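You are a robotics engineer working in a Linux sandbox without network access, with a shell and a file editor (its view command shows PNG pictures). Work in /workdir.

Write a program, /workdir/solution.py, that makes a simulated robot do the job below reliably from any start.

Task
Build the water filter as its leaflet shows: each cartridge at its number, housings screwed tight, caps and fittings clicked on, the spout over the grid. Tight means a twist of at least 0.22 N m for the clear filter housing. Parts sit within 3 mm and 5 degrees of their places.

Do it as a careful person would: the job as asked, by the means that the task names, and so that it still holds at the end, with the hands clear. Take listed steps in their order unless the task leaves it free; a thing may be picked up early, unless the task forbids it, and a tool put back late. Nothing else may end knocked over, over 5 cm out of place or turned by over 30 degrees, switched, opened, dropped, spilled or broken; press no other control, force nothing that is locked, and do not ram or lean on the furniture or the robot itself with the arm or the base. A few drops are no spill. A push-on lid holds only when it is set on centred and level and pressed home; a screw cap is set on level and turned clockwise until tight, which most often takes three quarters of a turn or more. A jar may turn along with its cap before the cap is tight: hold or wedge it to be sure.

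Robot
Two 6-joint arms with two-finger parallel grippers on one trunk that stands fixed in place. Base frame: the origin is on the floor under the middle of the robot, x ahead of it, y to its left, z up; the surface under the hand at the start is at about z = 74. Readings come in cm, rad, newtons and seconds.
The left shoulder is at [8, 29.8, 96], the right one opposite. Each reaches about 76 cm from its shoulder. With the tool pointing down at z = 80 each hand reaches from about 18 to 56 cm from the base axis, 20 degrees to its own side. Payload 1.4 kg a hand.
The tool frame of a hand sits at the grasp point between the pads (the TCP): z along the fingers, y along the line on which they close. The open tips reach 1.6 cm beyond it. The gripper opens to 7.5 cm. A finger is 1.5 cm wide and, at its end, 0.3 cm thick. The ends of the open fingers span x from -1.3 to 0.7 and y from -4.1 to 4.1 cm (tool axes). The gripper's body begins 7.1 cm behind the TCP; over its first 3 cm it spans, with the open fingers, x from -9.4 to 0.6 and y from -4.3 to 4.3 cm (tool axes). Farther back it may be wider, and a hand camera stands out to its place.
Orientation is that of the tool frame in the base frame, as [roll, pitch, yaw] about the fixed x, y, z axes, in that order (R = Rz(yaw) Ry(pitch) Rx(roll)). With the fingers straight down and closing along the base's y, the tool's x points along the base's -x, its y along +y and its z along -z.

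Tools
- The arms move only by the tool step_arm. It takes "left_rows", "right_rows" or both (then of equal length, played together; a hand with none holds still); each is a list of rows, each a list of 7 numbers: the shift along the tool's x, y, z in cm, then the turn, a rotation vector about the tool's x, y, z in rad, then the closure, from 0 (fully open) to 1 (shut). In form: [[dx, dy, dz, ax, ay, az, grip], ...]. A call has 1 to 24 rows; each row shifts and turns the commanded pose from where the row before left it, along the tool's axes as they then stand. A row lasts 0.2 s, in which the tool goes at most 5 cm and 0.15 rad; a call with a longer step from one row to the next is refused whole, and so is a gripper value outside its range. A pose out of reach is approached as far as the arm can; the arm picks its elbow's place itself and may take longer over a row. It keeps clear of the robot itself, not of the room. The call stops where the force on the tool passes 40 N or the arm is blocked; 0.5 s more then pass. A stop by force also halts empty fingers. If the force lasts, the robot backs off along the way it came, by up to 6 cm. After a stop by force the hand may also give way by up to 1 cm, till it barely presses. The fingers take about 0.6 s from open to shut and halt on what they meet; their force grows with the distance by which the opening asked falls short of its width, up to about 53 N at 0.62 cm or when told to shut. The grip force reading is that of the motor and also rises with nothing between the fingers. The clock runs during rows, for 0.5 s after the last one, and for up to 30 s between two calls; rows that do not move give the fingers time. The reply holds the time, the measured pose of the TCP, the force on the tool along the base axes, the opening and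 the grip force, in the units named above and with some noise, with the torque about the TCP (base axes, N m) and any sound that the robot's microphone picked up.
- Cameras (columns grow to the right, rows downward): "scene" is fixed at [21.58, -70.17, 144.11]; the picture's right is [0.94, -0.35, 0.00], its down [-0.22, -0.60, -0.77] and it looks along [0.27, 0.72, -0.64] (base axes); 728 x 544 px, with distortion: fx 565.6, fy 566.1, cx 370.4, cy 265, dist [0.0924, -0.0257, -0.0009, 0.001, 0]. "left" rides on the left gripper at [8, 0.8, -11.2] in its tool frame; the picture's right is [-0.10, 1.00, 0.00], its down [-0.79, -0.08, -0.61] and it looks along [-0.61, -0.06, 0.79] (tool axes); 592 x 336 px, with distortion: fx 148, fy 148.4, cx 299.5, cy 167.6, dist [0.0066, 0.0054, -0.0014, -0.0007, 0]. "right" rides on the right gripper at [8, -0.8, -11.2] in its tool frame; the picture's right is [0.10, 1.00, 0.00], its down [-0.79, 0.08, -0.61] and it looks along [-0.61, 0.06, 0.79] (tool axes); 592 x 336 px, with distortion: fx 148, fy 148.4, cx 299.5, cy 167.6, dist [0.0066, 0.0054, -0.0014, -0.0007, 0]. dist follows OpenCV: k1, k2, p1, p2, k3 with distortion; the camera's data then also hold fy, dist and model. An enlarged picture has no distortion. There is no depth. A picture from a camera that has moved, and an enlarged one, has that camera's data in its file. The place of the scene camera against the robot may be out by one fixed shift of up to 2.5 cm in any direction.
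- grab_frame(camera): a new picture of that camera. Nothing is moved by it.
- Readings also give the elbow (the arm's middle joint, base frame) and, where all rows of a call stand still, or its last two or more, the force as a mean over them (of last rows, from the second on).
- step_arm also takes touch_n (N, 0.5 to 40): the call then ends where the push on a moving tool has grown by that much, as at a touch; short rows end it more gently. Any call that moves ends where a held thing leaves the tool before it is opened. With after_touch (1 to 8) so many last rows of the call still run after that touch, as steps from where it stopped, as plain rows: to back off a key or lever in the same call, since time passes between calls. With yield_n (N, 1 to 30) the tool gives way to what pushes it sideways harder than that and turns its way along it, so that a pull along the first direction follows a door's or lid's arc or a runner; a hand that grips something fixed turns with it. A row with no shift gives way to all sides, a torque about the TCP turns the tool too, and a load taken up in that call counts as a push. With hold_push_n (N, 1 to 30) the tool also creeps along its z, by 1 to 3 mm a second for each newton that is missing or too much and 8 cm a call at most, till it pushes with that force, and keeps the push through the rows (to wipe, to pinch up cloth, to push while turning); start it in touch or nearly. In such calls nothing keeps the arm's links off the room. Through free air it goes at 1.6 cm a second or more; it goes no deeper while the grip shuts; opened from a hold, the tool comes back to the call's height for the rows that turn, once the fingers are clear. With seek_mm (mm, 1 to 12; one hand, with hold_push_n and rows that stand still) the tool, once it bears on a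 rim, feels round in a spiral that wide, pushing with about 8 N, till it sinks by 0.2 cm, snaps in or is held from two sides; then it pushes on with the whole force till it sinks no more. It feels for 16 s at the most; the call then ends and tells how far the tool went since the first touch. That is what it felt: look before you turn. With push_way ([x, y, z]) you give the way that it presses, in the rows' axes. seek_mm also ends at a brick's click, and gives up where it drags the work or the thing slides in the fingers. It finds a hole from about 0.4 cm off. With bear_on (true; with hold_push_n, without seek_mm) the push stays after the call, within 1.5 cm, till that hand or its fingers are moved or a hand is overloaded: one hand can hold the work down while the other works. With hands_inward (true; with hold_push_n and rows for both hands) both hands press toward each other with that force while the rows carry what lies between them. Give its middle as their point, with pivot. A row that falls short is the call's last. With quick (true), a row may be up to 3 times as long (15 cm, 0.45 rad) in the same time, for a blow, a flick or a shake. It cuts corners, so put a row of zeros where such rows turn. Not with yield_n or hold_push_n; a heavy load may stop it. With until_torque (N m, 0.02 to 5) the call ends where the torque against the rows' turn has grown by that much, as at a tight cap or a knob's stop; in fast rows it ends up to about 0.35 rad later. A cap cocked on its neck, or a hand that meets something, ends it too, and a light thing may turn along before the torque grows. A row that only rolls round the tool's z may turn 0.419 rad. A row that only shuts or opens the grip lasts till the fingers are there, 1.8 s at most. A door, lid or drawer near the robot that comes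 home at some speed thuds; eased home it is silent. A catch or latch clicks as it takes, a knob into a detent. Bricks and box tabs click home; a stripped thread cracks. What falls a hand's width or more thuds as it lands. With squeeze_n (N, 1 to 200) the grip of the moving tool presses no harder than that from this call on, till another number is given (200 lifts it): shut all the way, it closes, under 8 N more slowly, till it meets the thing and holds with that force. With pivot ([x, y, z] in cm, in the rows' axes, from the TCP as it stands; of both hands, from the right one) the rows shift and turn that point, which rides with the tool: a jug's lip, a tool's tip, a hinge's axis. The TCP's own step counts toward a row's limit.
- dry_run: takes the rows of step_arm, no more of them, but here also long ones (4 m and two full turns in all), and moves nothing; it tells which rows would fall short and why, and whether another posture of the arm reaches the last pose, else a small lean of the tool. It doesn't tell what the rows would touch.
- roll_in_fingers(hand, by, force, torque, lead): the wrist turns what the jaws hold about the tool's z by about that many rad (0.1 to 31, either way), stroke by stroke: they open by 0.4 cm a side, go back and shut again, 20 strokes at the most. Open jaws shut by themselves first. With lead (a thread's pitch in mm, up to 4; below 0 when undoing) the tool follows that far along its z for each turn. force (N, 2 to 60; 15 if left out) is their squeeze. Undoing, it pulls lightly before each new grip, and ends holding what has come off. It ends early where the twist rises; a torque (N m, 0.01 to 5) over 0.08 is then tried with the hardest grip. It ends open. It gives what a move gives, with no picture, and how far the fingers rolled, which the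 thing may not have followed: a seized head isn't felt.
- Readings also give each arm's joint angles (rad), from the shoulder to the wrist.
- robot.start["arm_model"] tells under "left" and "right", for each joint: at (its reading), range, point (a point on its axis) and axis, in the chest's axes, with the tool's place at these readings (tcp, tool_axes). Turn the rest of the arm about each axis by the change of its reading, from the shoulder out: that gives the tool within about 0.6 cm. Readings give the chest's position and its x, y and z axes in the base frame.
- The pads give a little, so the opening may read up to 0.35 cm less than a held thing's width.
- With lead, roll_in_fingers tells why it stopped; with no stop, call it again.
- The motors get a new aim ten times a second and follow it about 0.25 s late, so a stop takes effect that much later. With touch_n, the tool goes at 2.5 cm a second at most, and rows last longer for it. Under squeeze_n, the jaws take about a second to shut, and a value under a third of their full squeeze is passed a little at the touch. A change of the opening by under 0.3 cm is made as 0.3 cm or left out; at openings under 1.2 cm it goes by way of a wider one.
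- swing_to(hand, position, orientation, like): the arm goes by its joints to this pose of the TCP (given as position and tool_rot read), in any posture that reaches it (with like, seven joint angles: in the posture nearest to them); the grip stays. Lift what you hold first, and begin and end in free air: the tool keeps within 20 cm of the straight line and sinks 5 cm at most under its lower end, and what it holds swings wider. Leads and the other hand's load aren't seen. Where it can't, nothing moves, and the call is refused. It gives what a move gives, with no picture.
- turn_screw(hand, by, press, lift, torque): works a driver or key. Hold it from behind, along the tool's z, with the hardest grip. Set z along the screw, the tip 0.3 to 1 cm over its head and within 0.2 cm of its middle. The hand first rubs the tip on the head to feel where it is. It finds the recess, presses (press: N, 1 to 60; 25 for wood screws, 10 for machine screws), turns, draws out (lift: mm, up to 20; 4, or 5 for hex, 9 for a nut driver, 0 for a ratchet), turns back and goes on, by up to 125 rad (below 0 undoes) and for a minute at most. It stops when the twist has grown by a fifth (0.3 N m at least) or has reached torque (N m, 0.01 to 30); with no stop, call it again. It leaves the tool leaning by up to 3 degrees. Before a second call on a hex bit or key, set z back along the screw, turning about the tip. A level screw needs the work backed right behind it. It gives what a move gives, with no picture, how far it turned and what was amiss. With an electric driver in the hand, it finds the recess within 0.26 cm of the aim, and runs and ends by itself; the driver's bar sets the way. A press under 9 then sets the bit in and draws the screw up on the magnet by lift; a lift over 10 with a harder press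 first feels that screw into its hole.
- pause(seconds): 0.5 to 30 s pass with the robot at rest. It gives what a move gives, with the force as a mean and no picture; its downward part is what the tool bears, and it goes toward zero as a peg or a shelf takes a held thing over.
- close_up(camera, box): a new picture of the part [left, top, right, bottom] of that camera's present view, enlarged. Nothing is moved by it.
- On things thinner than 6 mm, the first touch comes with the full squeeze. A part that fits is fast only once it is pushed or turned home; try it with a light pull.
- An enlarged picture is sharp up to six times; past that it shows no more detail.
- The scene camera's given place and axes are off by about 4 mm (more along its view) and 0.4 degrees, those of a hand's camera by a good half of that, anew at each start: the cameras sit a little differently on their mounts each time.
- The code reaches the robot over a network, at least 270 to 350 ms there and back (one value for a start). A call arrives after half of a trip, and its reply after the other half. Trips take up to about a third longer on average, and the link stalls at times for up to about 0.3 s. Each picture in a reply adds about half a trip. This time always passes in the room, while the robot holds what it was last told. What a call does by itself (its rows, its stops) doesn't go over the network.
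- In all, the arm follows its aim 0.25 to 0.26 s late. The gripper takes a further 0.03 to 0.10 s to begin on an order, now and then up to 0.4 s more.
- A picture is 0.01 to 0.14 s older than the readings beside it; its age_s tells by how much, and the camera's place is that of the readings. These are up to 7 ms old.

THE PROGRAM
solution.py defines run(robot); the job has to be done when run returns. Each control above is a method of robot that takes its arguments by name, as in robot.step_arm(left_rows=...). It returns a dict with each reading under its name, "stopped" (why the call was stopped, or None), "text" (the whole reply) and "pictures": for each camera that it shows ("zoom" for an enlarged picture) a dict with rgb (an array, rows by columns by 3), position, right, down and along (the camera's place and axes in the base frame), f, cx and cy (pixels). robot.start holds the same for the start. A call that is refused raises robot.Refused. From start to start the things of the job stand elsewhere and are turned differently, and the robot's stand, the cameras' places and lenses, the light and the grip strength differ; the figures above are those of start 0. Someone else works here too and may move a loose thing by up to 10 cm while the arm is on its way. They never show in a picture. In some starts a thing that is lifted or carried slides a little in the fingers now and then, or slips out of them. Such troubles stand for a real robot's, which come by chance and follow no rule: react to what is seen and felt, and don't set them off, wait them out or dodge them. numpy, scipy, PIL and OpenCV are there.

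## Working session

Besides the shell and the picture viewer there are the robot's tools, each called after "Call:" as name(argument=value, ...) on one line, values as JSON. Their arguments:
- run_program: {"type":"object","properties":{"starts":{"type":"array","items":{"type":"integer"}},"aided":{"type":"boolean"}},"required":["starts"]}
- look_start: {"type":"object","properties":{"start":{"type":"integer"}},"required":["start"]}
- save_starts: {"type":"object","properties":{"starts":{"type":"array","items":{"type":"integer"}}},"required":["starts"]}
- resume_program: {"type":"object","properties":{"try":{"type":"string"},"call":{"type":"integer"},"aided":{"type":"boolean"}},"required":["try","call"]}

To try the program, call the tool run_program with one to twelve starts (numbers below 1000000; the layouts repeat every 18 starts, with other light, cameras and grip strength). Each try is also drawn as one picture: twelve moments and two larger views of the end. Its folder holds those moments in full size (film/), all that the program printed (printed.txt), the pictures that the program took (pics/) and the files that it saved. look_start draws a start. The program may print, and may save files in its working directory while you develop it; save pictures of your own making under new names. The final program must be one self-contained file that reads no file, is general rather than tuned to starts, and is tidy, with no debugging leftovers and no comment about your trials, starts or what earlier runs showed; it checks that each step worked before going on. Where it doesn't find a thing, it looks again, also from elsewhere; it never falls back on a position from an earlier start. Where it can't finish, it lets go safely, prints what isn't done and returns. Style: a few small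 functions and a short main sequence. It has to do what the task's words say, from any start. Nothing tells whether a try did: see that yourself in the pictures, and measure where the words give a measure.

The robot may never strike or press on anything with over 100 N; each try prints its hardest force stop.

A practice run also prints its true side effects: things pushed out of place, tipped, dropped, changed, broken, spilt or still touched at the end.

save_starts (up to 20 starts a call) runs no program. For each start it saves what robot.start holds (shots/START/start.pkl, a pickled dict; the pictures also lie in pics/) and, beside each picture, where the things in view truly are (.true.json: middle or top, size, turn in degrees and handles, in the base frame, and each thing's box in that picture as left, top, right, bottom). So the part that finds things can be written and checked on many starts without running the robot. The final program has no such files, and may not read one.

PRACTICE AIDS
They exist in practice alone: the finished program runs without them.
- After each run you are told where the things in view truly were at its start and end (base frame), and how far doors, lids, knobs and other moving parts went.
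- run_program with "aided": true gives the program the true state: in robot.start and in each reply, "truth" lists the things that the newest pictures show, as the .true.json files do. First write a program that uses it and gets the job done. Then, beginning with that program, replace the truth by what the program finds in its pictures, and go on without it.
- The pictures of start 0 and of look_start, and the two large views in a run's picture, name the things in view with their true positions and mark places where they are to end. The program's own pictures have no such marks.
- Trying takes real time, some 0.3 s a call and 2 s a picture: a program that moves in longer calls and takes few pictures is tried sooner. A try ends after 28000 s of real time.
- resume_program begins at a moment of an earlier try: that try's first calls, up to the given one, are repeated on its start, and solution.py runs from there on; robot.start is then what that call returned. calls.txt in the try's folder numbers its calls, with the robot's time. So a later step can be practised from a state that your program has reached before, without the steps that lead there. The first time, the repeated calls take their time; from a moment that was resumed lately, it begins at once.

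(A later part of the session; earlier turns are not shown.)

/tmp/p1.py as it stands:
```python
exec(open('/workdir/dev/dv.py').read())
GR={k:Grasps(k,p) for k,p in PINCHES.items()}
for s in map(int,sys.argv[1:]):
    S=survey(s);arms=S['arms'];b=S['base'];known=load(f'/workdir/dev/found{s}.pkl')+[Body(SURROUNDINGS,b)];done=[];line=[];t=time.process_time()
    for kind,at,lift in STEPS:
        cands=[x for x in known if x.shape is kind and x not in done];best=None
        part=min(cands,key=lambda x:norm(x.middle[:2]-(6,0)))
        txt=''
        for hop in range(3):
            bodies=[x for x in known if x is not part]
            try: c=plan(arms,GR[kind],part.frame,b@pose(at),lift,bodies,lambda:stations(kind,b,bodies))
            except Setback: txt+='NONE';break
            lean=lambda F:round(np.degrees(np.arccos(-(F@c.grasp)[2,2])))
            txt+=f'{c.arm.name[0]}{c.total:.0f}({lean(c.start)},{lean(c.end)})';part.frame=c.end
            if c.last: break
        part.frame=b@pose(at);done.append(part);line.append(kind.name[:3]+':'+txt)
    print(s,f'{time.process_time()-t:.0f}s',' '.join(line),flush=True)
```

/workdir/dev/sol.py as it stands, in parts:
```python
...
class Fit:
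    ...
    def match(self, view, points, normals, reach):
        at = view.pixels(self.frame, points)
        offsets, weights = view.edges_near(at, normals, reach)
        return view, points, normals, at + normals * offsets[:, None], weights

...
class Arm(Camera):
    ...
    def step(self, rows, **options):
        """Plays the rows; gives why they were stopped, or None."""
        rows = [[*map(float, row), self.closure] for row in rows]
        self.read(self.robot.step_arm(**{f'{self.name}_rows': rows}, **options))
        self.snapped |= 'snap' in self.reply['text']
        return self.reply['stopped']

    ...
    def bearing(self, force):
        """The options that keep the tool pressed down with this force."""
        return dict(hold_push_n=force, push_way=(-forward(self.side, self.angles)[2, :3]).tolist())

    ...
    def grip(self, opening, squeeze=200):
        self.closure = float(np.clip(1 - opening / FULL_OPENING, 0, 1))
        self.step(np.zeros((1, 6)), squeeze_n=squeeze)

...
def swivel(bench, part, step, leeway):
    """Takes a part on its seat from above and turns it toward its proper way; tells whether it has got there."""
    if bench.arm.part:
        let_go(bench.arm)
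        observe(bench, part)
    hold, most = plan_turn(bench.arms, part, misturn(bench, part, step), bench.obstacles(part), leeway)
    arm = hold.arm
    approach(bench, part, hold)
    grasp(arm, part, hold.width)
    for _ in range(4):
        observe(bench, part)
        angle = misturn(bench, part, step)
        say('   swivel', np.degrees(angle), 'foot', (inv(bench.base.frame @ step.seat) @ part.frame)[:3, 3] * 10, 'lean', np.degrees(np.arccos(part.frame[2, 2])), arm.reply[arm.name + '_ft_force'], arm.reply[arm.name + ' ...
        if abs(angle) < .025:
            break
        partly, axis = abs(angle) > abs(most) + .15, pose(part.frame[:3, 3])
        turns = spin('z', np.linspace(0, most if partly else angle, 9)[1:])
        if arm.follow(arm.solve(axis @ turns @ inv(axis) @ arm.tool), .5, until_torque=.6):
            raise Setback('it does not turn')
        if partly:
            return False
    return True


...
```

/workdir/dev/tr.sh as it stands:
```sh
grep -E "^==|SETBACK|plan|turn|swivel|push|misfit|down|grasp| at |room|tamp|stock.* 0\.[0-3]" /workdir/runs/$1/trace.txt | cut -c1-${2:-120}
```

```bash
cd /workdir; bash dev/tr.sh 034_start28 130 | sed -n '/== 9 housing/,/== 12 dish/p'
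```

```text
== 9 housing 0 c 485 t 956.9
  plan left 6.44 3.35  lean 6.0 84.0 w 5.6
   at [-1.3   0.46 -1.17] 
   grasp 5.72 5.6
   down -0.3 [-0.41  0.39 -0.8 ] 0.1 [-3.5, 3.5, 5.9] c 526
  turn left -148.97 of -148.97 cost 2.22 lean 14.0 10.19
   grasp 5.67 5.76
   turned  0 [-4.0, 0.8, 5.7] c 543
   grasp 5.75 5.76
   turned stopped in row 20 (left hand): 0.04 [3.8, 0.1, 5.9] c 556
   grasp 5.72 5.76
   turned  0 [0.7, -1.4, 6.2] c 566
   grasp 5.75 5.76
   turned stopped in row 4 (left hand):  0.05 [-6.3, 2.7, -0.7] c 578
   grasp 5.75 5.76
   turned stopped in row 3 (left hand):  0.08 [3.5, -0.1, 3.1] c 590
   grasp 5.72 5.76
   turned stopped in row 3 (left hand):  0.07 [-2.1, 0.8, -0.7] c 600
   grasp 5.75 5.76
   turned  0 [-3.9, -0.2, 3.5] c 610
   grasp 5.67 5.76
   turned stopped in row 3 (left hand):  0.06 [-0.7, 0.2, 2.1] c 622
   grasp 5.72 5.76
   turned stopped in row 7 (left hand):  0.53 [-4.2, 0.4, 0.0] c 634
  misfit [0.41 1.5  0.09 0.  ]
== 10 housing 0 c 639 t 1318.7
  plan left 5.99 3.23  lean 153.0 63.0 w 5.76
   at [-1.21 -0.44 -0.07] 
   grasp 5.67 5.76
   down -0.3 [0.83 0.32 4.57] 1.3 [-2.1, -2.0, 4.6] c 679
   down -0.3 [3.17 3.97 7.23] 3.6 [-1.6, 1.0, 5.6] c 692
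   down -0.3 [5.71 1.26 5.58] 1.1 [-3.4, -1.2, 3.9] c 712
   down -0.3 [-0.33  0.12  3.52] 2.5 [-2.6, -0.3, 3.6] c 724
   down -0.3 [-3.97 -0.94  2.67] 2.0 [-4.2, 1.0, 3.4] c 754
  turn left -121.88 of -148.97 cost 2.27 lean 21.0 10.17
   grasp 5.72 5.76
   turned stopped in row 20 (left hand): 0.09 [4.2, -1.9, 4.5] c 773
   grasp 5.75 5.76
   turned  0 [-3.5, 0.5, 6.6] c 782
   grasp 5.67 5.76
   turned stopped in row 19 (left hand): 0.08 [3.3, -1.6, 5.7] c 792
   grasp 5.7 5.76
   turned  0 [-3.3, 1.3, 5.1] c 800
   grasp 5.75 5.76
   turned stopped in row 20 (left hand): 0.05 [2.3, -1.5, 4.6] c 810
   grasp 5.67 5.76
   turned stopped in row 20 (left hand): 0.06 [5.3, -2.7, 4.9] c 820
   grasp 5.72 5.76
   turned  0 [-2.0, 1.0, 6.8] c 827
   grasp 5.72 5.76
   turned stopped in row 6 (left hand):  0.54 [2.5, -1.1, 4.2] c 837
  misfit [0.17 1.1  0.08 0.  ]
== 11 housing 0 c 842 t 1996.3
  plan left 3.78 1.84  lean 35.0 35.0 w 5.76
   at [-0.03 -0.94  1.02] 
   grasp 5.7 5.76
   down -0.3 [-0.91 -0.17  0.46] 0.2 [-3.6, 1.4, 3.0] c 880
  turn right -108.34 of -148.97 cost 2.57 lean 28.0 10.15
   grasp 5.75 5.76
   turned  0 [-0.3, 0.3, 5.2] c 896
   grasp 5.75 5.76
   turned  0 [-2.0, 1.5, 8.7] c 904
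   grasp 5.67 5.76
   turned  0 [-6.4, -1.0, 5.5] c 912
   grasp 5.72 5.76
   turned  0 [-4.8, -1.9, 6.2] c 922
   grasp 5.75 5.76
   turned  0 [-7.4, -2.6, 6.8] c 930
   grasp 5.7 5.76
   turned  0 [-2.2, -0.8, 8.1] c 938
   grasp 5.75 5.76
   turned  0 [-5.1, -3.7, 6.5] c 946
   grasp 5.75 5.76
   turned  0 [-5.1, -1.8, 6.4] c 954
   grasp 5.7 5.76
   turned stopped in row 8 (right hand): 0.64 [2.3, 1.8, 5.7] c 965
  misfit [0.52 0.84 0.08 0.  ]
== 12 dish 0 c 970 t 2394.1
```

```bash
cd /workdir/runs/034_start28; awk '$1>=515 && $1<=580' calls.log | cut -c1-190 | sed 's/step_arm //; s/hold_push_n/hp/; s/until_torque/ut/; s/squeeze_n/sq/'
```

```text
515 1028.1 left rows 2 {'touch_n': 16} p [46.72, 15.92, 85.79] F [-0.2, -0.7, -3.7] w 5.72 None | 
519 1040.9 left rows 1 {} p [46.6, 15.85, 85.73] F [0.4, -0.2, -2.6] w 5.72 None | 
520 1042.0 left rows 1 {} p [46.53, 15.7, 85.73] F [1.8, 0.3, -3.2] w 5.72 None | 
521 1043.0 left rows 1 {} p [46.55, 15.67, 85.73] F [-1.2, 0.7, -0.7] w 5.72 None | 
522 1044.1 left rows 1 {} p [46.58, 15.75, 85.75] F [-1.1, -0.4, -2.8] w 5.72 None | 
523 1045.5 left rows 3 {'touch_n': 10} p [46.64, 15.77, 85.01] F [-3.5, 3.5, 5.9] w 5.72 None | 
527 1057.2 left rows 1 {'sq': 200} p [46.74, 15.71, 85.03] F [0.7, 0.6, 1.5] w 7.02 None | 
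528 1059.7 left rows 4 {'touch_n': 18} p [45.34, 17.88, 87.96] F [1.5, -0.5, -2.7] w 7.02 None | 
532 1070.6 left rows 1 {'sq': 200} p [45.29, 17.87, 88.03] F [0.5, -0.4, -2.0] w 7.02 None | 
533 1075.4 left rows 20 {} p [52.94, 14.46, 98.15] F [-2.9, -0.1, -0.7] w 7.02 None | 
534 1080.3 left rows 20 {} p [47.97, 14.87, 92.77] F [4.6, -0.7, 1.1] w 7.02 None | 
537 1085.6 left rows 4 {'touch_n': 18} p [47.92, 15.25, 88.54] F [3.7, -2.0, -0.3] w 7.02 None | 
538 1086.8 left rows 2 {'touch_n': 18} p [48.3, 15.18, 88.84] F [-0.4, 0.8, -1.6] w 7.02 None | 
539 1088.1 left rows 2 {'touch_n': 18} p [48.15, 15.11, 88.73] F [-1.2, 1.3, -0.6] w 7.02 None | 
540 1090.0 left rows 1 {'sq': 25} p [47.97, 15.13, 88.8] F [5.3, -1.6, 2.2] w 5.67 None | 
541 1093.5 left rows 13 {'ut': 0.3, 'hp': 5} p [47.74, 15.02, 88.68] F [1.3, 0.0, 5.0] w 5.67 None | 
542 1097.1 left rows 14 {'ut': 0.3, 'hp': 5} p [47.44, 15.03, 88.63] F [1.2, -0.8, 6.7] w 5.67 None | 
543 1102.8 left rows 24 {'ut': 0.3, 'hp': 5} p [47.27, 15.59, 88.48] F [-4.0, 0.8, 5.7] w 5.67 None | 
544 1104.1 left rows 1 {'sq': 200} p [47.42, 15.5, 88.17] F [-2.5, 0.1, 0.2] w 7.07 None | 
545 1107.9 left rows 15 {} p [47.92, 15.04, 88.48] F [-0.2, -0.6, -0.7] w 7.07 None | 
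546 1111.8 left rows 15 {} p [48.19, 15.3, 88.9] F [-4.5, 2.4, -0.9] w 7.07 None | 
549 1115.8 left rows 2 {'touch_n': 18} p [48.02, 15.31, 88.41] F [3.9, -1.8, -0.3] w 7.07 None | 
550 1117.7 left rows 1 {'sq': 25} p [48.03, 15.27, 88.35] F [3.4, -1.3, -0.9] w 5.75 None | 
551 1121.2 left rows 13 {'ut': 0.3, 'hp': 5} p [47.77, 15.02, 88.18] F [-2.8, 0.3, 0.1] w 5.72 None | 
552 1125.3 left rows 14 {'ut': 0.3, 'hp': 5} p [47.52, 15.12, 88.12] F [2.2, -0.9, 9.9] w 5.72 None | 
553 1131.2 left rows 24 {'ut': 0.3, 'hp': 5} p [47.28, 15.54, 88.09] F [-1.9, 0.3, 0.9] w 5.72 stopped in row 20 (left hand): the torque grew by the amount asked;
554 1132.7 left rows 3 {} p [47.28, 15.59, 88.07] F [-2.8, 1.1, 0.2] w 5.72 None | 
555 1134.0 left rows 2 {} p [47.26, 15.57, 88.07] F [-0.1, 0.6, 2.7] w 5.72 None | 
556 1135.2 left rows 2 {} p [47.26, 15.52, 88.08] F [3.8, 0.1, 5.9] w 5.72 None | 
557 1136.5 left rows 1 {'sq': 200} p [47.2, 15.52, 87.99] F [0.7, -0.5, 0.6] w 7.02 None | 
558 1140.1 left rows 14 {} p [47.76, 15.15, 88.69] F [-1.2, 1.5, 0.7] w 7.02 None | 
559 1143.8 left rows 14 {} p [47.98, 15.41, 88.48] F [1.6, -0.8, -0.1] w 7.02 None | 
562 1148.8 left rows 1 {'sq': 25} p [48.1, 15.44, 88.61] F [3.6, -2.5, 4.9] w 5.72 None | 
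563 1152.2 left rows 13 {'ut': 0.3, 'hp': 5} p [47.82, 15.03, 88.53] F [1.6, -1.8, 7.4] w 5.7 None | 
564 1156.5 left rows 13 {'ut': 0.3, 'hp': 5} p [47.57, 15.01, 88.44] F [-3.6, 1.1, 4.7] w 5.7 None | 
565 1160.5 left rows 13 {'ut': 0.3, 'hp': 5} p [47.36, 15.34, 88.41] F [2.7, -0.4, 8.3] w 5.7 None | 
566 1165.6 left rows 13 {'ut': 0.3, 'hp': 5} p [47.26, 15.61, 88.31] F [0.7, -1.4, 6.2] w 5.7 None | 
567 1166.9 left rows 1 {'sq': 200} p [47.28, 15.65, 88.16] F [-0.9, 0.1, 0.7] w 7.1 None | 
568 1170.7 left rows 15 {} p [47.82, 15.47, 88.39] F [3.5, -1.3, 1.0] w 7.1 None | 
569 1174.6 left rows 15 {} p [48.09, 15.43, 88.86] F [-2.9, 1.5, -0.5] w 7.1 None | 
572 1179.0 left rows 2 {'touch_n': 18} p [47.93, 15.18, 88.41] F [2.1, 0.2, 1.3] w 7.1 None | 
573 1180.2 left rows 2 {'touch_n': 18} p [48.09, 15.39, 88.62] F [-2.0, 0.8, -0.5] w 7.1 None | 
574 1182.0 left rows 1 {'sq': 25} p [48.09, 15.45, 88.65] F [-3.4, -0.1, 0.3] w 5.75 None | 
575 1183.5 left rows 13 {'ut': 0.3, 'hp': 5} p [48.03, 15.25, 88.6] F [-0.7, 0.0, 0.6] w 5.75 stopped in row 4 (left hand): the torque grew by the amount asked; t
576 1185.0 left rows 3 {} p [48.06, 15.3, 88.62] F [-0.3, 0.7, -0.8] w 5.75 None | 
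577 1186.2 left rows 2 {} p [48.06, 15.3, 88.62] F [-1.2, -0.5, 0.4] w 5.75 None | 
578 1187.5 left rows 2 {} p [48.05, 15.24, 88.61] F [-6.3, 2.7, -0.7] w 5.75 None | 
579 1188.7 left rows 1 {'sq': 200} p [48.06, 15.24, 88.63] F [-1.8, 0.6, -1.0] w 7.05 None | 
580 1190.0 left rows 2 {} p [48.13, 15.33, 88.62] F [-4.7, 0.9, 0.1] w 7.05 None | 
```

```bash
cd /workdir/runs/034_start34; sed -n '1,/== 0 ring 0/p' trace.txt | cut -c1-130 | grep -v "^  stock [rcokdgse]\|stock [bw]"; awk '$1>=76 && $1<=113' calls.log | cut -c1-210 | sed 's/step_arm //; s/hold_push_n/hp/; s/until_torque/ut/; s/squeeze_n/sq/'
```

```text
  find base #0  sup 0.80 n 1228 d [ 0.2 -0.8  7.5] mm tilt 3.4
  find base #1  sup 0.77 n 1172 d [ 11.4   9.3 -15.7] mm tilt 2.6
sights 12 [52.58  7.98] 0.02
  find base #2  sup 0.79 n 732 d [-7.6  5.9  7. ] mm tilt 0.5
  stock leaflet [78. 13. 88.] up 1.0 0.72 0.41
  stock housing [56. 46. 77.] up -0.02 0.53 0.55
  stock housing [61. 27. 77.] up -0.02 0.5 0.51
  stock housing [60. 36. 80.] up 1.0 0.51 0.46
  room housing 3.45 inf
  inspect #3 housing sup 0.51 n 208 ov 0.50 d [1.3 0.9 1.9] mm tilt 1.5
  plan left 13.87 3.31 station lean 36.0 36.0 w 5.6
  part0/2 #5 housing sup 0.47 n 229 d [ 2.3 -2.1  1.2] mm tilt 0.7
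   at [-3.78 -0.2  -1.64] 
   grasp 5.67 5.6
  part0/2 #6 housing sup 0.47 n 203 d [ 0.7  1.8 -1.5] mm tilt 0.8
!! SETBACK the arm did not get there c 88
== 9 housing 1 c 92 t 241.0
   wall 5.7 cpu 2.2 {'step_arm': 2.1, 'close_up': 0.5} MB 354
  room housing 3.37 inf
!! SETBACK the arm did not get there c 93
  find base #7  sup 0.82 n 685 d [-2.5 -1.7 -0.1] mm tilt 0.0
== 9 housing 2 c 99 t 253.4
   wall 5.9 cpu 2.2 {'step_arm': 2.2, 'close_up': 0.5} MB 354
  room housing 4.87 inf
  inspect #8 housing sup 0.60 n 256 ov 0.62 d [-8.   0.1 -4.1] mm tilt 2.4
  plan left 17.98 6.28 station lean 36.0 36.0 w 5.76
!! SETBACK the arm did not get there c 107
  find base #10  sup 0.82 n 681 d [-2.5 -2.1 -0.2] mm tilt 0.0
== 9 housing 3 c 113 t 309.1
   wall 6.8 cpu 2.6 {'step_arm': 2.7, 'close_up': 0.6} MB 354
  room housing 5.5 7.01
  room housing 3.33 4.01
  room housing 3.33 4.01
== 0 ring 0 c 113 t 309.1
77 190.9 left rows 14 {} p [58.75, 22.57, 87.33] F [1.6, 0.0, 0.4] w 7.5 None | 
79 211.8 left rows 1 {'sq': 200} p [58.84, 22.63, 87.4] F [2.2, -0.4, 0.3] w 6.91 None | 
80 214.9 left rows 11 {} p [63.04, 25.33, 82.38] F [6.3, -1.4, -1.1] w 6.91 None | 
82 218.7 left rows 4 {'touch_n': 18} p [64.9, 26.14, 79.36] F [-7.4, 1.2, 0.6] w 6.91 None | 
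83 220.1 left rows 2 {'touch_n': 18} p [64.33, 26.11, 78.72] F [-6.1, 2.2, 1.0] w 6.91 None | 
84 221.5 left rows 2 {'touch_n': 18} p [64.8, 26.19, 79.29] F [-5.0, 1.1, 1.1] w 6.91 None | 
85 223.3 left rows 1 {'sq': 200} p [64.88, 26.2, 79.37] F [-7.2, -0.4, 0.5] w 5.67 None | 
86 225.4 left rows 4 {'touch_n': 18} p [64.7, 26.2, 82.24] F [-5.0, 1.0, -1.3] w 5.67 None | 
88 229.1 left rows 19 {} p [59.82, 26.98, 90.85] F [-4.0, -0.1, -3.1] w 5.67 stopped in row 9 (left hand): the force on the tool passed its limit at 40 N (the readings are from after the stop); the com
89 234.7 left rows 20 {} p [64.29, 26.18, 79.78] F [-0.2, -0.7, -2.5] w 5.67 stopped in row 20 (left hand): the force on the tool passed its limit at 40 N (the readings are from after the stop); the co
90 236.0 left rows 1 {'sq': 200} p [65.26, 26.01, 81.15] F [-5.0, 1.5, 0.3] w 6.97 None | stops so far: 2, the hardest at 40 N
91 238.5 left rows 4 {'touch_n': 18} p [64.2, 25.01, 84.52] F [4.3, 0.3, -0.5] w 6.97 None | stops so far: 2, the hardest at 40 N
92 241.0 left rows 17 {} p [60.02, 26.09, 96.32] F [-28.6, 7.1, -16.2] w 6.97 stopped in row 9 (left hand): the force on the tool passed its limit at 51 N (the readings are from after the stop); the co
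93 243.2 left rows 6 {} p [59.16, 21.23, 92.86] F [3.6, -1.1, 1.2] w 6.97 stopped in row 6 (left hand): the force on the tool passed its limit at 40 N (the readings are from after the stop); the comman
94 244.4 left rows 1 {'sq': 200} p [59.2, 21.18, 92.83] F [4.2, -1.5, 0.1] w 7.47 None | stops so far: 4, the hardest at 51 N
95 245.9 left rows 4 {'touch_n': 18} p [59.02, 21.07, 91.37] F [-15.3, 5.3, -7.9] w 7.47 stopped in row 2 (left hand): the force on the tool changed by as much as was asked; the commanded pose now lies
96 249.6 left rows 14 {} p [42.51, 48.13, 105.6] F [3.8, 1.1, 2.9] w 7.47 None | stops so far: 4, the hardest at 51 N
97 253.4 left rows 15 {} p [8.24, 53.07, 101.55] F [0.9, 1.8, 1.0] w 7.47 None | stops so far: 4, the hardest at 51 N
100 260.1 left rows 16 {} p [46.88, 49.72, 106.5] F [-3.7, -0.6, -2.5] w 7.47 None | stops so far: 4, the hardest at 51 N
101 264.4 left rows 16 {} p [58.81, 25.46, 88.85] F [4.4, -0.7, 0.1] w 7.47 None | stops so far: 4, the hardest at 51 N
103 267.9 left rows 11 {} p [57.95, 18.84, 85.14] F [0.2, 0.4, 1.5] w 7.47 None | stops so far: 4, the hardest at 51 N
105 289.6 left rows 1 {'sq': 200} p [58.25, 18.78, 85.01] F [-5.1, 3.0, -0.6] w 7.07 None | stops so far: 4, the hardest at 51 N
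106 294.4 left rows 19 {} p [59.5, 23.6, 87.87] F [3.4, -2.9, 0.0] w 7.07 None | stops so far: 4, the hardest at 51 N
107 297.6 left rows 18 {} p [60.11, 25.52, 85.27] F [-7.5, 1.9, -4.9] w 7.07 stopped in row 11 (left hand): the force on the tool passed its limit at 40 N (the readings are from after the stop); the co
108 298.9 left rows 1 {'sq': 200} p [60.46, 25.44, 85.96] F [5.2, -1.9, -0.9] w 7.47 None | stops so far: 5, the hardest at 51 N
109 301.3 left rows 4 {'touch_n': 18} p [58.9, 24.92, 87.3] F [-5.3, 1.8, -3.2] w 7.47 stopped in row 4 (left hand): the force on the tool changed by as much as was asked; the commanded pose now lies o
110 305.2 left rows 15 {} p [43.41, 49.35, 105.18] F [1.3, -0.6, 1.4] w 7.47 None | stops so far: 5, the hardest at 51 N
111 309.1 left rows 15 {} p [8.07, 53.14, 101.78] F [0.2, 0.5, 1.1] w 7.47 None | stops so far: 5, the hardest at 51 N
```

View /workdir/runs/034_start34/film.png

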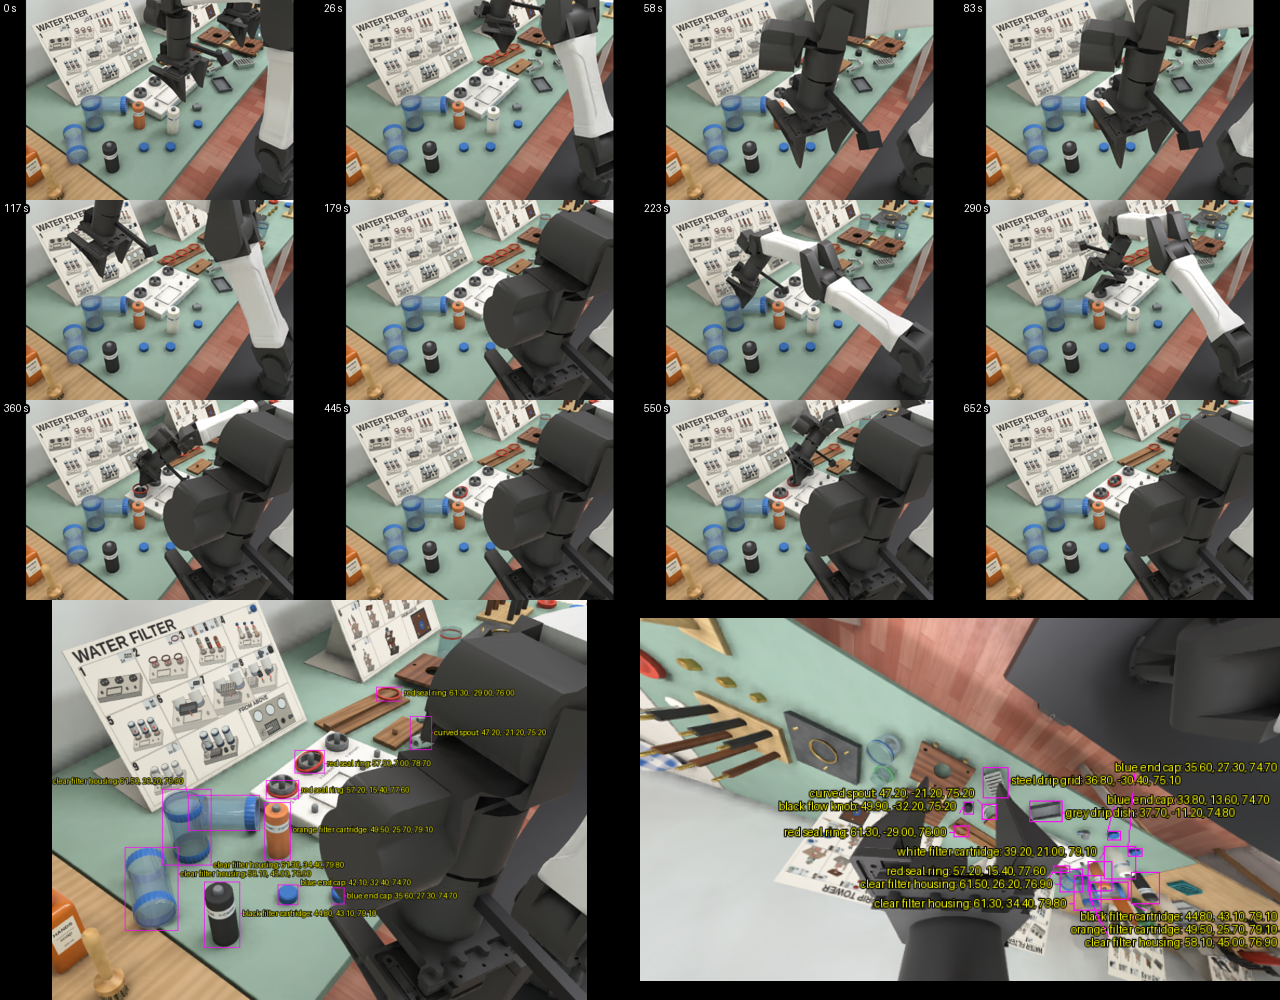

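```bash
cd /workdir/dev; cat > /tmp/r5.py <<'EOF'
import numpy as np,glob,re
rows=[]
for d in sorted(glob.glob('/workdir/runs/03[0-9]_start*')):
    try: M=np.loadtxt(d+'/moves.txt',ndmin=2)
    except: continue
    F={}
    try:
        for l in open(d+'/calls.log'):
            m=re.match(r'(\d+) .* F \[(.*?)\]',l);F[int(m[1])]=np.linalg.norm(eval(m[2]))
    except: continue
    for m in M:
        if int(m[0]) in F: rows.append((m[8],m[14],m[20],m[5],m[3],m[4],F[int(m[0])],m[0]))
        if m[5] and not m[3] and not m[4]: print(d[-11:],m[0],'j3 before,goal,now',m[[8,14,20]].round(2))
R=np.array(rows);free=R[(R[:,3]==0)&(R[:,5]==0)]
for a,b in ((0,.4),(.4,.5),(.5,.6),(.6,.7),(.7,.85),(.85,1),(1,1.3),(1.3,3)):
    k=(free[:,2]>=a)&(free[:,2]<b)
    if k.any(): print(a,b,k.sum(),np.percentile(free[k,6],[50,90,100]).round(1))
EOF
python /tmp/r5.py
```

```text
034_start34 88.0 j3 before,goal,now [0.5  0.98 0.48]
034_start34 89.0 j3 before,goal,now [0.48 0.54 0.47]
034_start34 92.0 j3 before,goal,now [0.49 0.78 0.46]
034_start34 93.0 j3 before,goal,now [0.46 0.66 0.44]
034_start34 107.0 j3 before,goal,now [0.54 0.68 0.46]
0 0.4 18 [1.4 2.3 2.6]
0.4 0.5 5 [3.5 4.2 4.3]
0.5 0.6 17 [4.7 6.5 7.4]
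0.6 0.7 18 [3.8 6.1 7.5]
0.7 0.85 47 [4.1 6.8 8.5]
0.85 1 152 [ 3.5  5.9 16.4]
1 1.3 558 [ 3.8  5.1 16. ]
1.3 3 1472 [ 2.3  3.9 29.1]
```

```bash
cd /workdir/dev; cat >> /tmp/r5.py <<'EOF'
print(free[free[:,2]<.6][:,[0,1,2,6,7]].round(2).tolist())
EOF
python /tmp/r5.py | tail -1; cat p1.py
```

```text
[[1.04, 0.33, 0.41, 2.88, 321.0], [1.84, 0.33, 0.29, 0.97, 326.0], [0.76, 0.33, 0.3, 0.32, 344.0], [0.94, 0.33, 0.4, 3.94, 372.0], [0.88, 0.33, 0.28, 1.28, 400.0], [0.28, 1.86, 0.24, 0.54, 401.0], [0.29, 0.35, 0.43, 3.48, 403.0], [1.35, 0.43, 0.32, 1.37, 621.0], [1.06, 0.58, 0.59, 3.46, 736.0], [0.59, 0.61, 0.59, 4.85, 738.0], [0.99, 0.61, 0.59, 0.24, 773.0], [0.66, 0.58, 0.58, 6.47, 886.0], [0.77, 0.6, 0.6, 3.39, 154.0], [1.0, 0.6, 0.56, 0.33, 217.0], [0.73, 0.33, 0.34, 2.25, 379.0], [0.34, 0.33, 0.4, 2.32, 380.0], [1.86, 0.33, 0.37, 1.35, 385.0], [0.81, 0.33, 0.27, 1.56, 409.0], [0.27, 1.86, 0.31, 1.6, 410.0], [0.29, 0.33, 0.33, 2.14, 412.0], [1.39, 0.33, 0.5, 0.37, 476.0], [0.99, 0.57, 0.56, 4.73, 589.0], [1.15, 0.51, 0.53, 6.05, 657.0], [0.76, 0.48, 0.57, 5.67, 263.0], [0.95, 0.32, 0.36, 1.9, 290.0], [0.36, 0.32, 0.23, 0.7, 291.0], [0.23, 0.33, 0.32, 2.62, 292.0], [1.74, 0.4, 0.46, 2.18, 334.0], [0.46, 0.33, 0.36, 1.35, 335.0], [0.36, 0.33, 0.31, 2.08, 336.0], [1.84, 0.34, 0.25, 0.85, 256.0], [0.92, 0.54, 0.51, 3.41, 1294.0], [0.51, 0.36, 0.34, 1.14, 1295.0], [0.61, 0.62, 0.59, 6.56, 83.0], [0.59, 0.62, 0.59, 5.24, 84.0], [0.61, 0.52, 0.52, 5.26, 86.0], [0.5, 0.44, 0.49, 4.34, 91.0], [0.87, 0.55, 0.54, 4.47, 106.0], [1.14, 0.59, 0.56, 1.77, 127.0], [0.56, 0.54, 0.54, 7.39, 131.0]]
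exec(open('/workdir/dev/dv.py').read())
import sol
def quiet(*a): LOG.append(' '.join(str(np.round(x,0).astype(int)) if isinstance(x,(float,np.floating)) else str(x) for x in a))
sol.say=quiet
ONLY=os.environ.get('ONLY','')
for s in map(int,sys.argv[1:]):
    S=survey(s);bench=Bench.__new__(Bench);bench.arms=S['arms'];b=bench.table=S['base'];bench.base=Body(BASE,b);bench.stock=list(STOCK)
    bench.loose=[Part(x.shape,x.frame) for x in load(f'/workdir/dev/found{s}.pkl')[1:]];line=[];t=time.process_time()
    def fake_carry(bench,part,step,leeway,later):
        h,st=plan_carry(bench.arms,part,b@raised(step.seat,step.drop)@step.turns,step.heights[0]+2,bench.obstacles(part),later,b,leeway);part.frame=st;line.append('ROOM '+LOG[-2]+LOG[-1]+str((inv(b)@st)[:2,3].round()))
    sol.carry=fake_carry;sol.inspect=lambda *a:True;del LOG[:]
    for step in STEPS:
        try: make_room(bench,step,0)
        except Setback: line.append('ROOMFAIL '+LOG[-1])
    line+=sorted(set(l for l in LOG if 'room' in l))
    for step in STEPS:
        kind=step.kind;seat=b@step.seat
        part=min([x for x in bench.loose if x.shape is kind],key=lambda x:norm(x.frame[:3,3]-seat[:3,3]));txt=''
        if any(o in kind.name for o in ONLY.split(',')):
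          goals=raised(seat,step.drop)@step.turns;h=None
          for hop in range(5):
            ob=bench.obstacles(part)
            for lee in (0,.15,.3):
                try: h,st=plan_carry(bench.arms,part,goals,step.heights[0]+2,ob,(),b,lee);break
                except Setback: txt+='!';h=None
            if h is None: txt+='NONE';break
            w=LOG[-1].split();txt+=f'{w[1][0]}{w[2]}({w[-4]},{w[-3]})'
            if st is None: break
            part.frame=st;txt+='^' if st[2,3]>77 else ''
          part.frame=seat
          try:
            if kind is HOUSING: h,a=plan_turn(bench.arms,part,-2.6,bench.obstacles(part),0);txt+=f'/{np.degrees(a):.0f}'
            if kind in SWIVELS and h:
                bench.arm=h.arm;h.arm.part,h.arm.load,h.arm.width=part,inv(h.grasp),h.width
                part.frame=best_turn(bench,goals,step.heights[0]+2,0);h.arm.part=None
                for k in range(5):
                    m=misturn(bench,part,step);h,a=plan_turn(bench.arms,part,m,bench.obstacles(part),0);w=LOG[-1].split();txt+=f'/{h.arm.name[0]}{np.degrees(a):.0f}@{w[-2]}'
                    part.frame=part.frame@spin('z',a)
                    if abs(a-m)<.01: break
          except Setback: txt+='/NONE'
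          line.append(kind.name[:3]+':'+txt)
        part.frame=seat;bench.attach(part,step.seat)
    print(s,f'{time.process_time()-t:.0f}s',' '.join(line),flush=True)
```

```bash
cd /workdir/runs/034_start28; sed -n '/== 9 housing/,/== 12 dish/p' trace.txt | grep -A1 "turned\|  turn " | grep "base by" | cut -c1-80; sed -n '/== 10 housing/,/  turn /p' trace.txt | grep -v "base by\|part[0-9]" | cut -c1-110
```

```text
  base by left #323  sup 0.82 n 1135 d [-3.   0.8 -3. ] mm tilt 0.1
  base by left #325  sup 0.80 n 1153 d [-0.1  0.9 -1.2] mm tilt 0.2
  base by left #327  sup 0.78 n 1157 d [0.1 0.6 0.2] mm tilt 0.1
  base by left #329  sup 0.81 n 1151 d [-0.3 -0.7 -0.8] mm tilt 0.2
  base by left #331  sup 0.80 n 1149 d [-0.8 -0.8 -0.3] mm tilt 0.1
  base by left #333  sup 0.79 n 1174 d [ 0.5  0.7 -0.1] mm tilt 0.2
  base by left #335  sup 0.75 n 1087 d [-0.1 -0.6  0.1] mm tilt 0.1
  base by left #337  sup 0.81 n 1180 d [ 0.2  0.5 -0.7] mm tilt 0.1
  base by left #339  sup 0.80 n 1164 d [ 0.1 -0.1 -0.3] mm tilt 0.2
  base by left #341  sup 0.78 n 1817 d [ 1.5 -0.3  0.8] mm tilt 0.2
  base by left #442  sup 0.66 n 1788 d [ 1.5  2.9 -2.5] mm tilt 0.5
  base by left #444  sup 0.64 n 1655 d [-1.3 -1.4 -1.6] mm tilt 0.5
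  base by left #446  sup 0.65 n 1667 d [0.1 0.3 0.5] mm tilt 0.4
  base by left #448  sup 0.65 n 1695 d [0.  0.1 0.3] mm tilt 0.3
  base by left #450  sup 0.64 n 1631 d [ 0.8  0.6 -0. ] mm tilt 0.5
  base by left #452  sup 0.64 n 1632 d [-0.  -0.3  0.4] mm tilt 0.3
  base by left #454  sup 0.63 n 1634 d [ 0.1 -0.1  0.6] mm tilt 0.3
  base by left #456  sup 0.64 n 1633 d [ 0.   0.4 -0.2] mm tilt 0.3
  base by left #458  sup 0.72 n 1710 d [2.  1.2 1.4] mm tilt 0.2
  base by right #493  sup 0.76 n 1450 d [ 0.5 -0.1 -1. ] mm tilt 0.1
  base by right #495  sup 0.75 n 1377 d [ 0.7 -1.1 -1.4] mm tilt 0.3
  base by right #497  sup 0.74 n 1326 d [ 0.3 -0.4  0.2] mm tilt 0.3
  base by right #499  sup 0.76 n 1337 d [ 0.3 -0.  -0. ] mm tilt 0.3
  base by right #501  sup 0.76 n 1338 d [0.1 0.1 0.3] mm tilt 0.3
  base by right #503  sup 0.75 n 1337 d [ 0.4  0.  -0. ] mm tilt 0.4
  base by right #505  sup 0.74 n 1329 d [-0.2  0.1  0.3] mm tilt 0.4
  base by right #507  sup 0.75 n 1327 d [0.7 0.1 0.3] mm tilt 0.4
  base by right #509  sup 0.73 n 1304 d [-0.2  0.   0.6] mm tilt 0.3
  base by right #511  sup 0.72 n 1749 d [-2.2  2.1  1.5] mm tilt 0.2
== 10 housing 0 c 639 t 1318.7
   wall 31.0 cpu 6.4 {'step_arm': 17.9, 'close_up': 5.9} MB 360
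  inspect #346 housing sup 0.50 n 279 ov 0.50 d [-0.2 -1.5  0.8] mm tilt 0.8
  plan left 5.99 3.23  lean 153.0 63.0 w 5.76
   at [-1.21 -0.44 -0.07] 
   grasp 5.67 5.76
   off 2 [ 3.1  -2.22 16.81] [ 0.4  0.3 -0.5] c 655
   off 0 [-0.01 -2.98  0.06] [-0.5 -0.1 -0.9] c 660
   off 2 [-4.04  0.89 22.25] [ 0.9  2.1 -1.6] c 667
   off 0 [-0.34 -2.06  1.14] [-1.   1.5 -0.2] c 671
   down -0.3 [0.83 0.32 4.57] 1.3 [-2.1, -2.0, 4.6] c 679
   off 2 [ 0.45  0.93 24.61] [1.6 1.1 0.6] c 684
   off 0 [-0.04  0.37  0.47] [-0.2 -0.4 -0.8] c 688
   down -0.3 [3.17 3.97 7.23] 3.6 [-1.6, 1.0, 5.6] c 692
   off 2 [-0.37  0.22 20.48] [ 0.8  1.2 -0.2] c 697
   off 0 [-3.2  -0.68 -1.08] [ 0.4  3.1 -0.7] c 701
   off 0 [-2.36  1.27  1.29] [ 1.   0.9 -0.6] c 705
   down -0.3 [5.71 1.26 5.58] 1.1 [-3.4, -1.2, 3.9] c 712
   off 2 [-0.29 -1.51 20.87] [-0.1  0.5 -0.2] c 716
   off 0 [-0.43 -2.74  1.99] [-1.5  0.6 -0.3] c 719
   down -0.3 [-0.33  0.12  3.52] 2.5 [-2.6, -0.3, 3.6] c 724
   off 2 [ 5.1  -1.95 18.31] [ 0.5 -2.4 -1.2] c 730
   off 0 [-3.36  0.11  6.28] [-3.2  2.8  1.5] c 734
   off 0 [ 3.82 -0.79  0.27] [ 3.  -3.5 -1.7] c 737
   off 0 [-1.63  0.43 -4.  ] [-3.6  2.1  0.4] c 741
   off 0 [-2.4  -2.26  2.86] [-0.7  0.1 -0.2] c 746
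   down -0.3 [-3.97 -0.94  2.67] 2.0 [-4.2, 1.0, 3.4] c 754
  turn left -121.88 of -148.97 cost 2.27 lean 21.0 10.17
```

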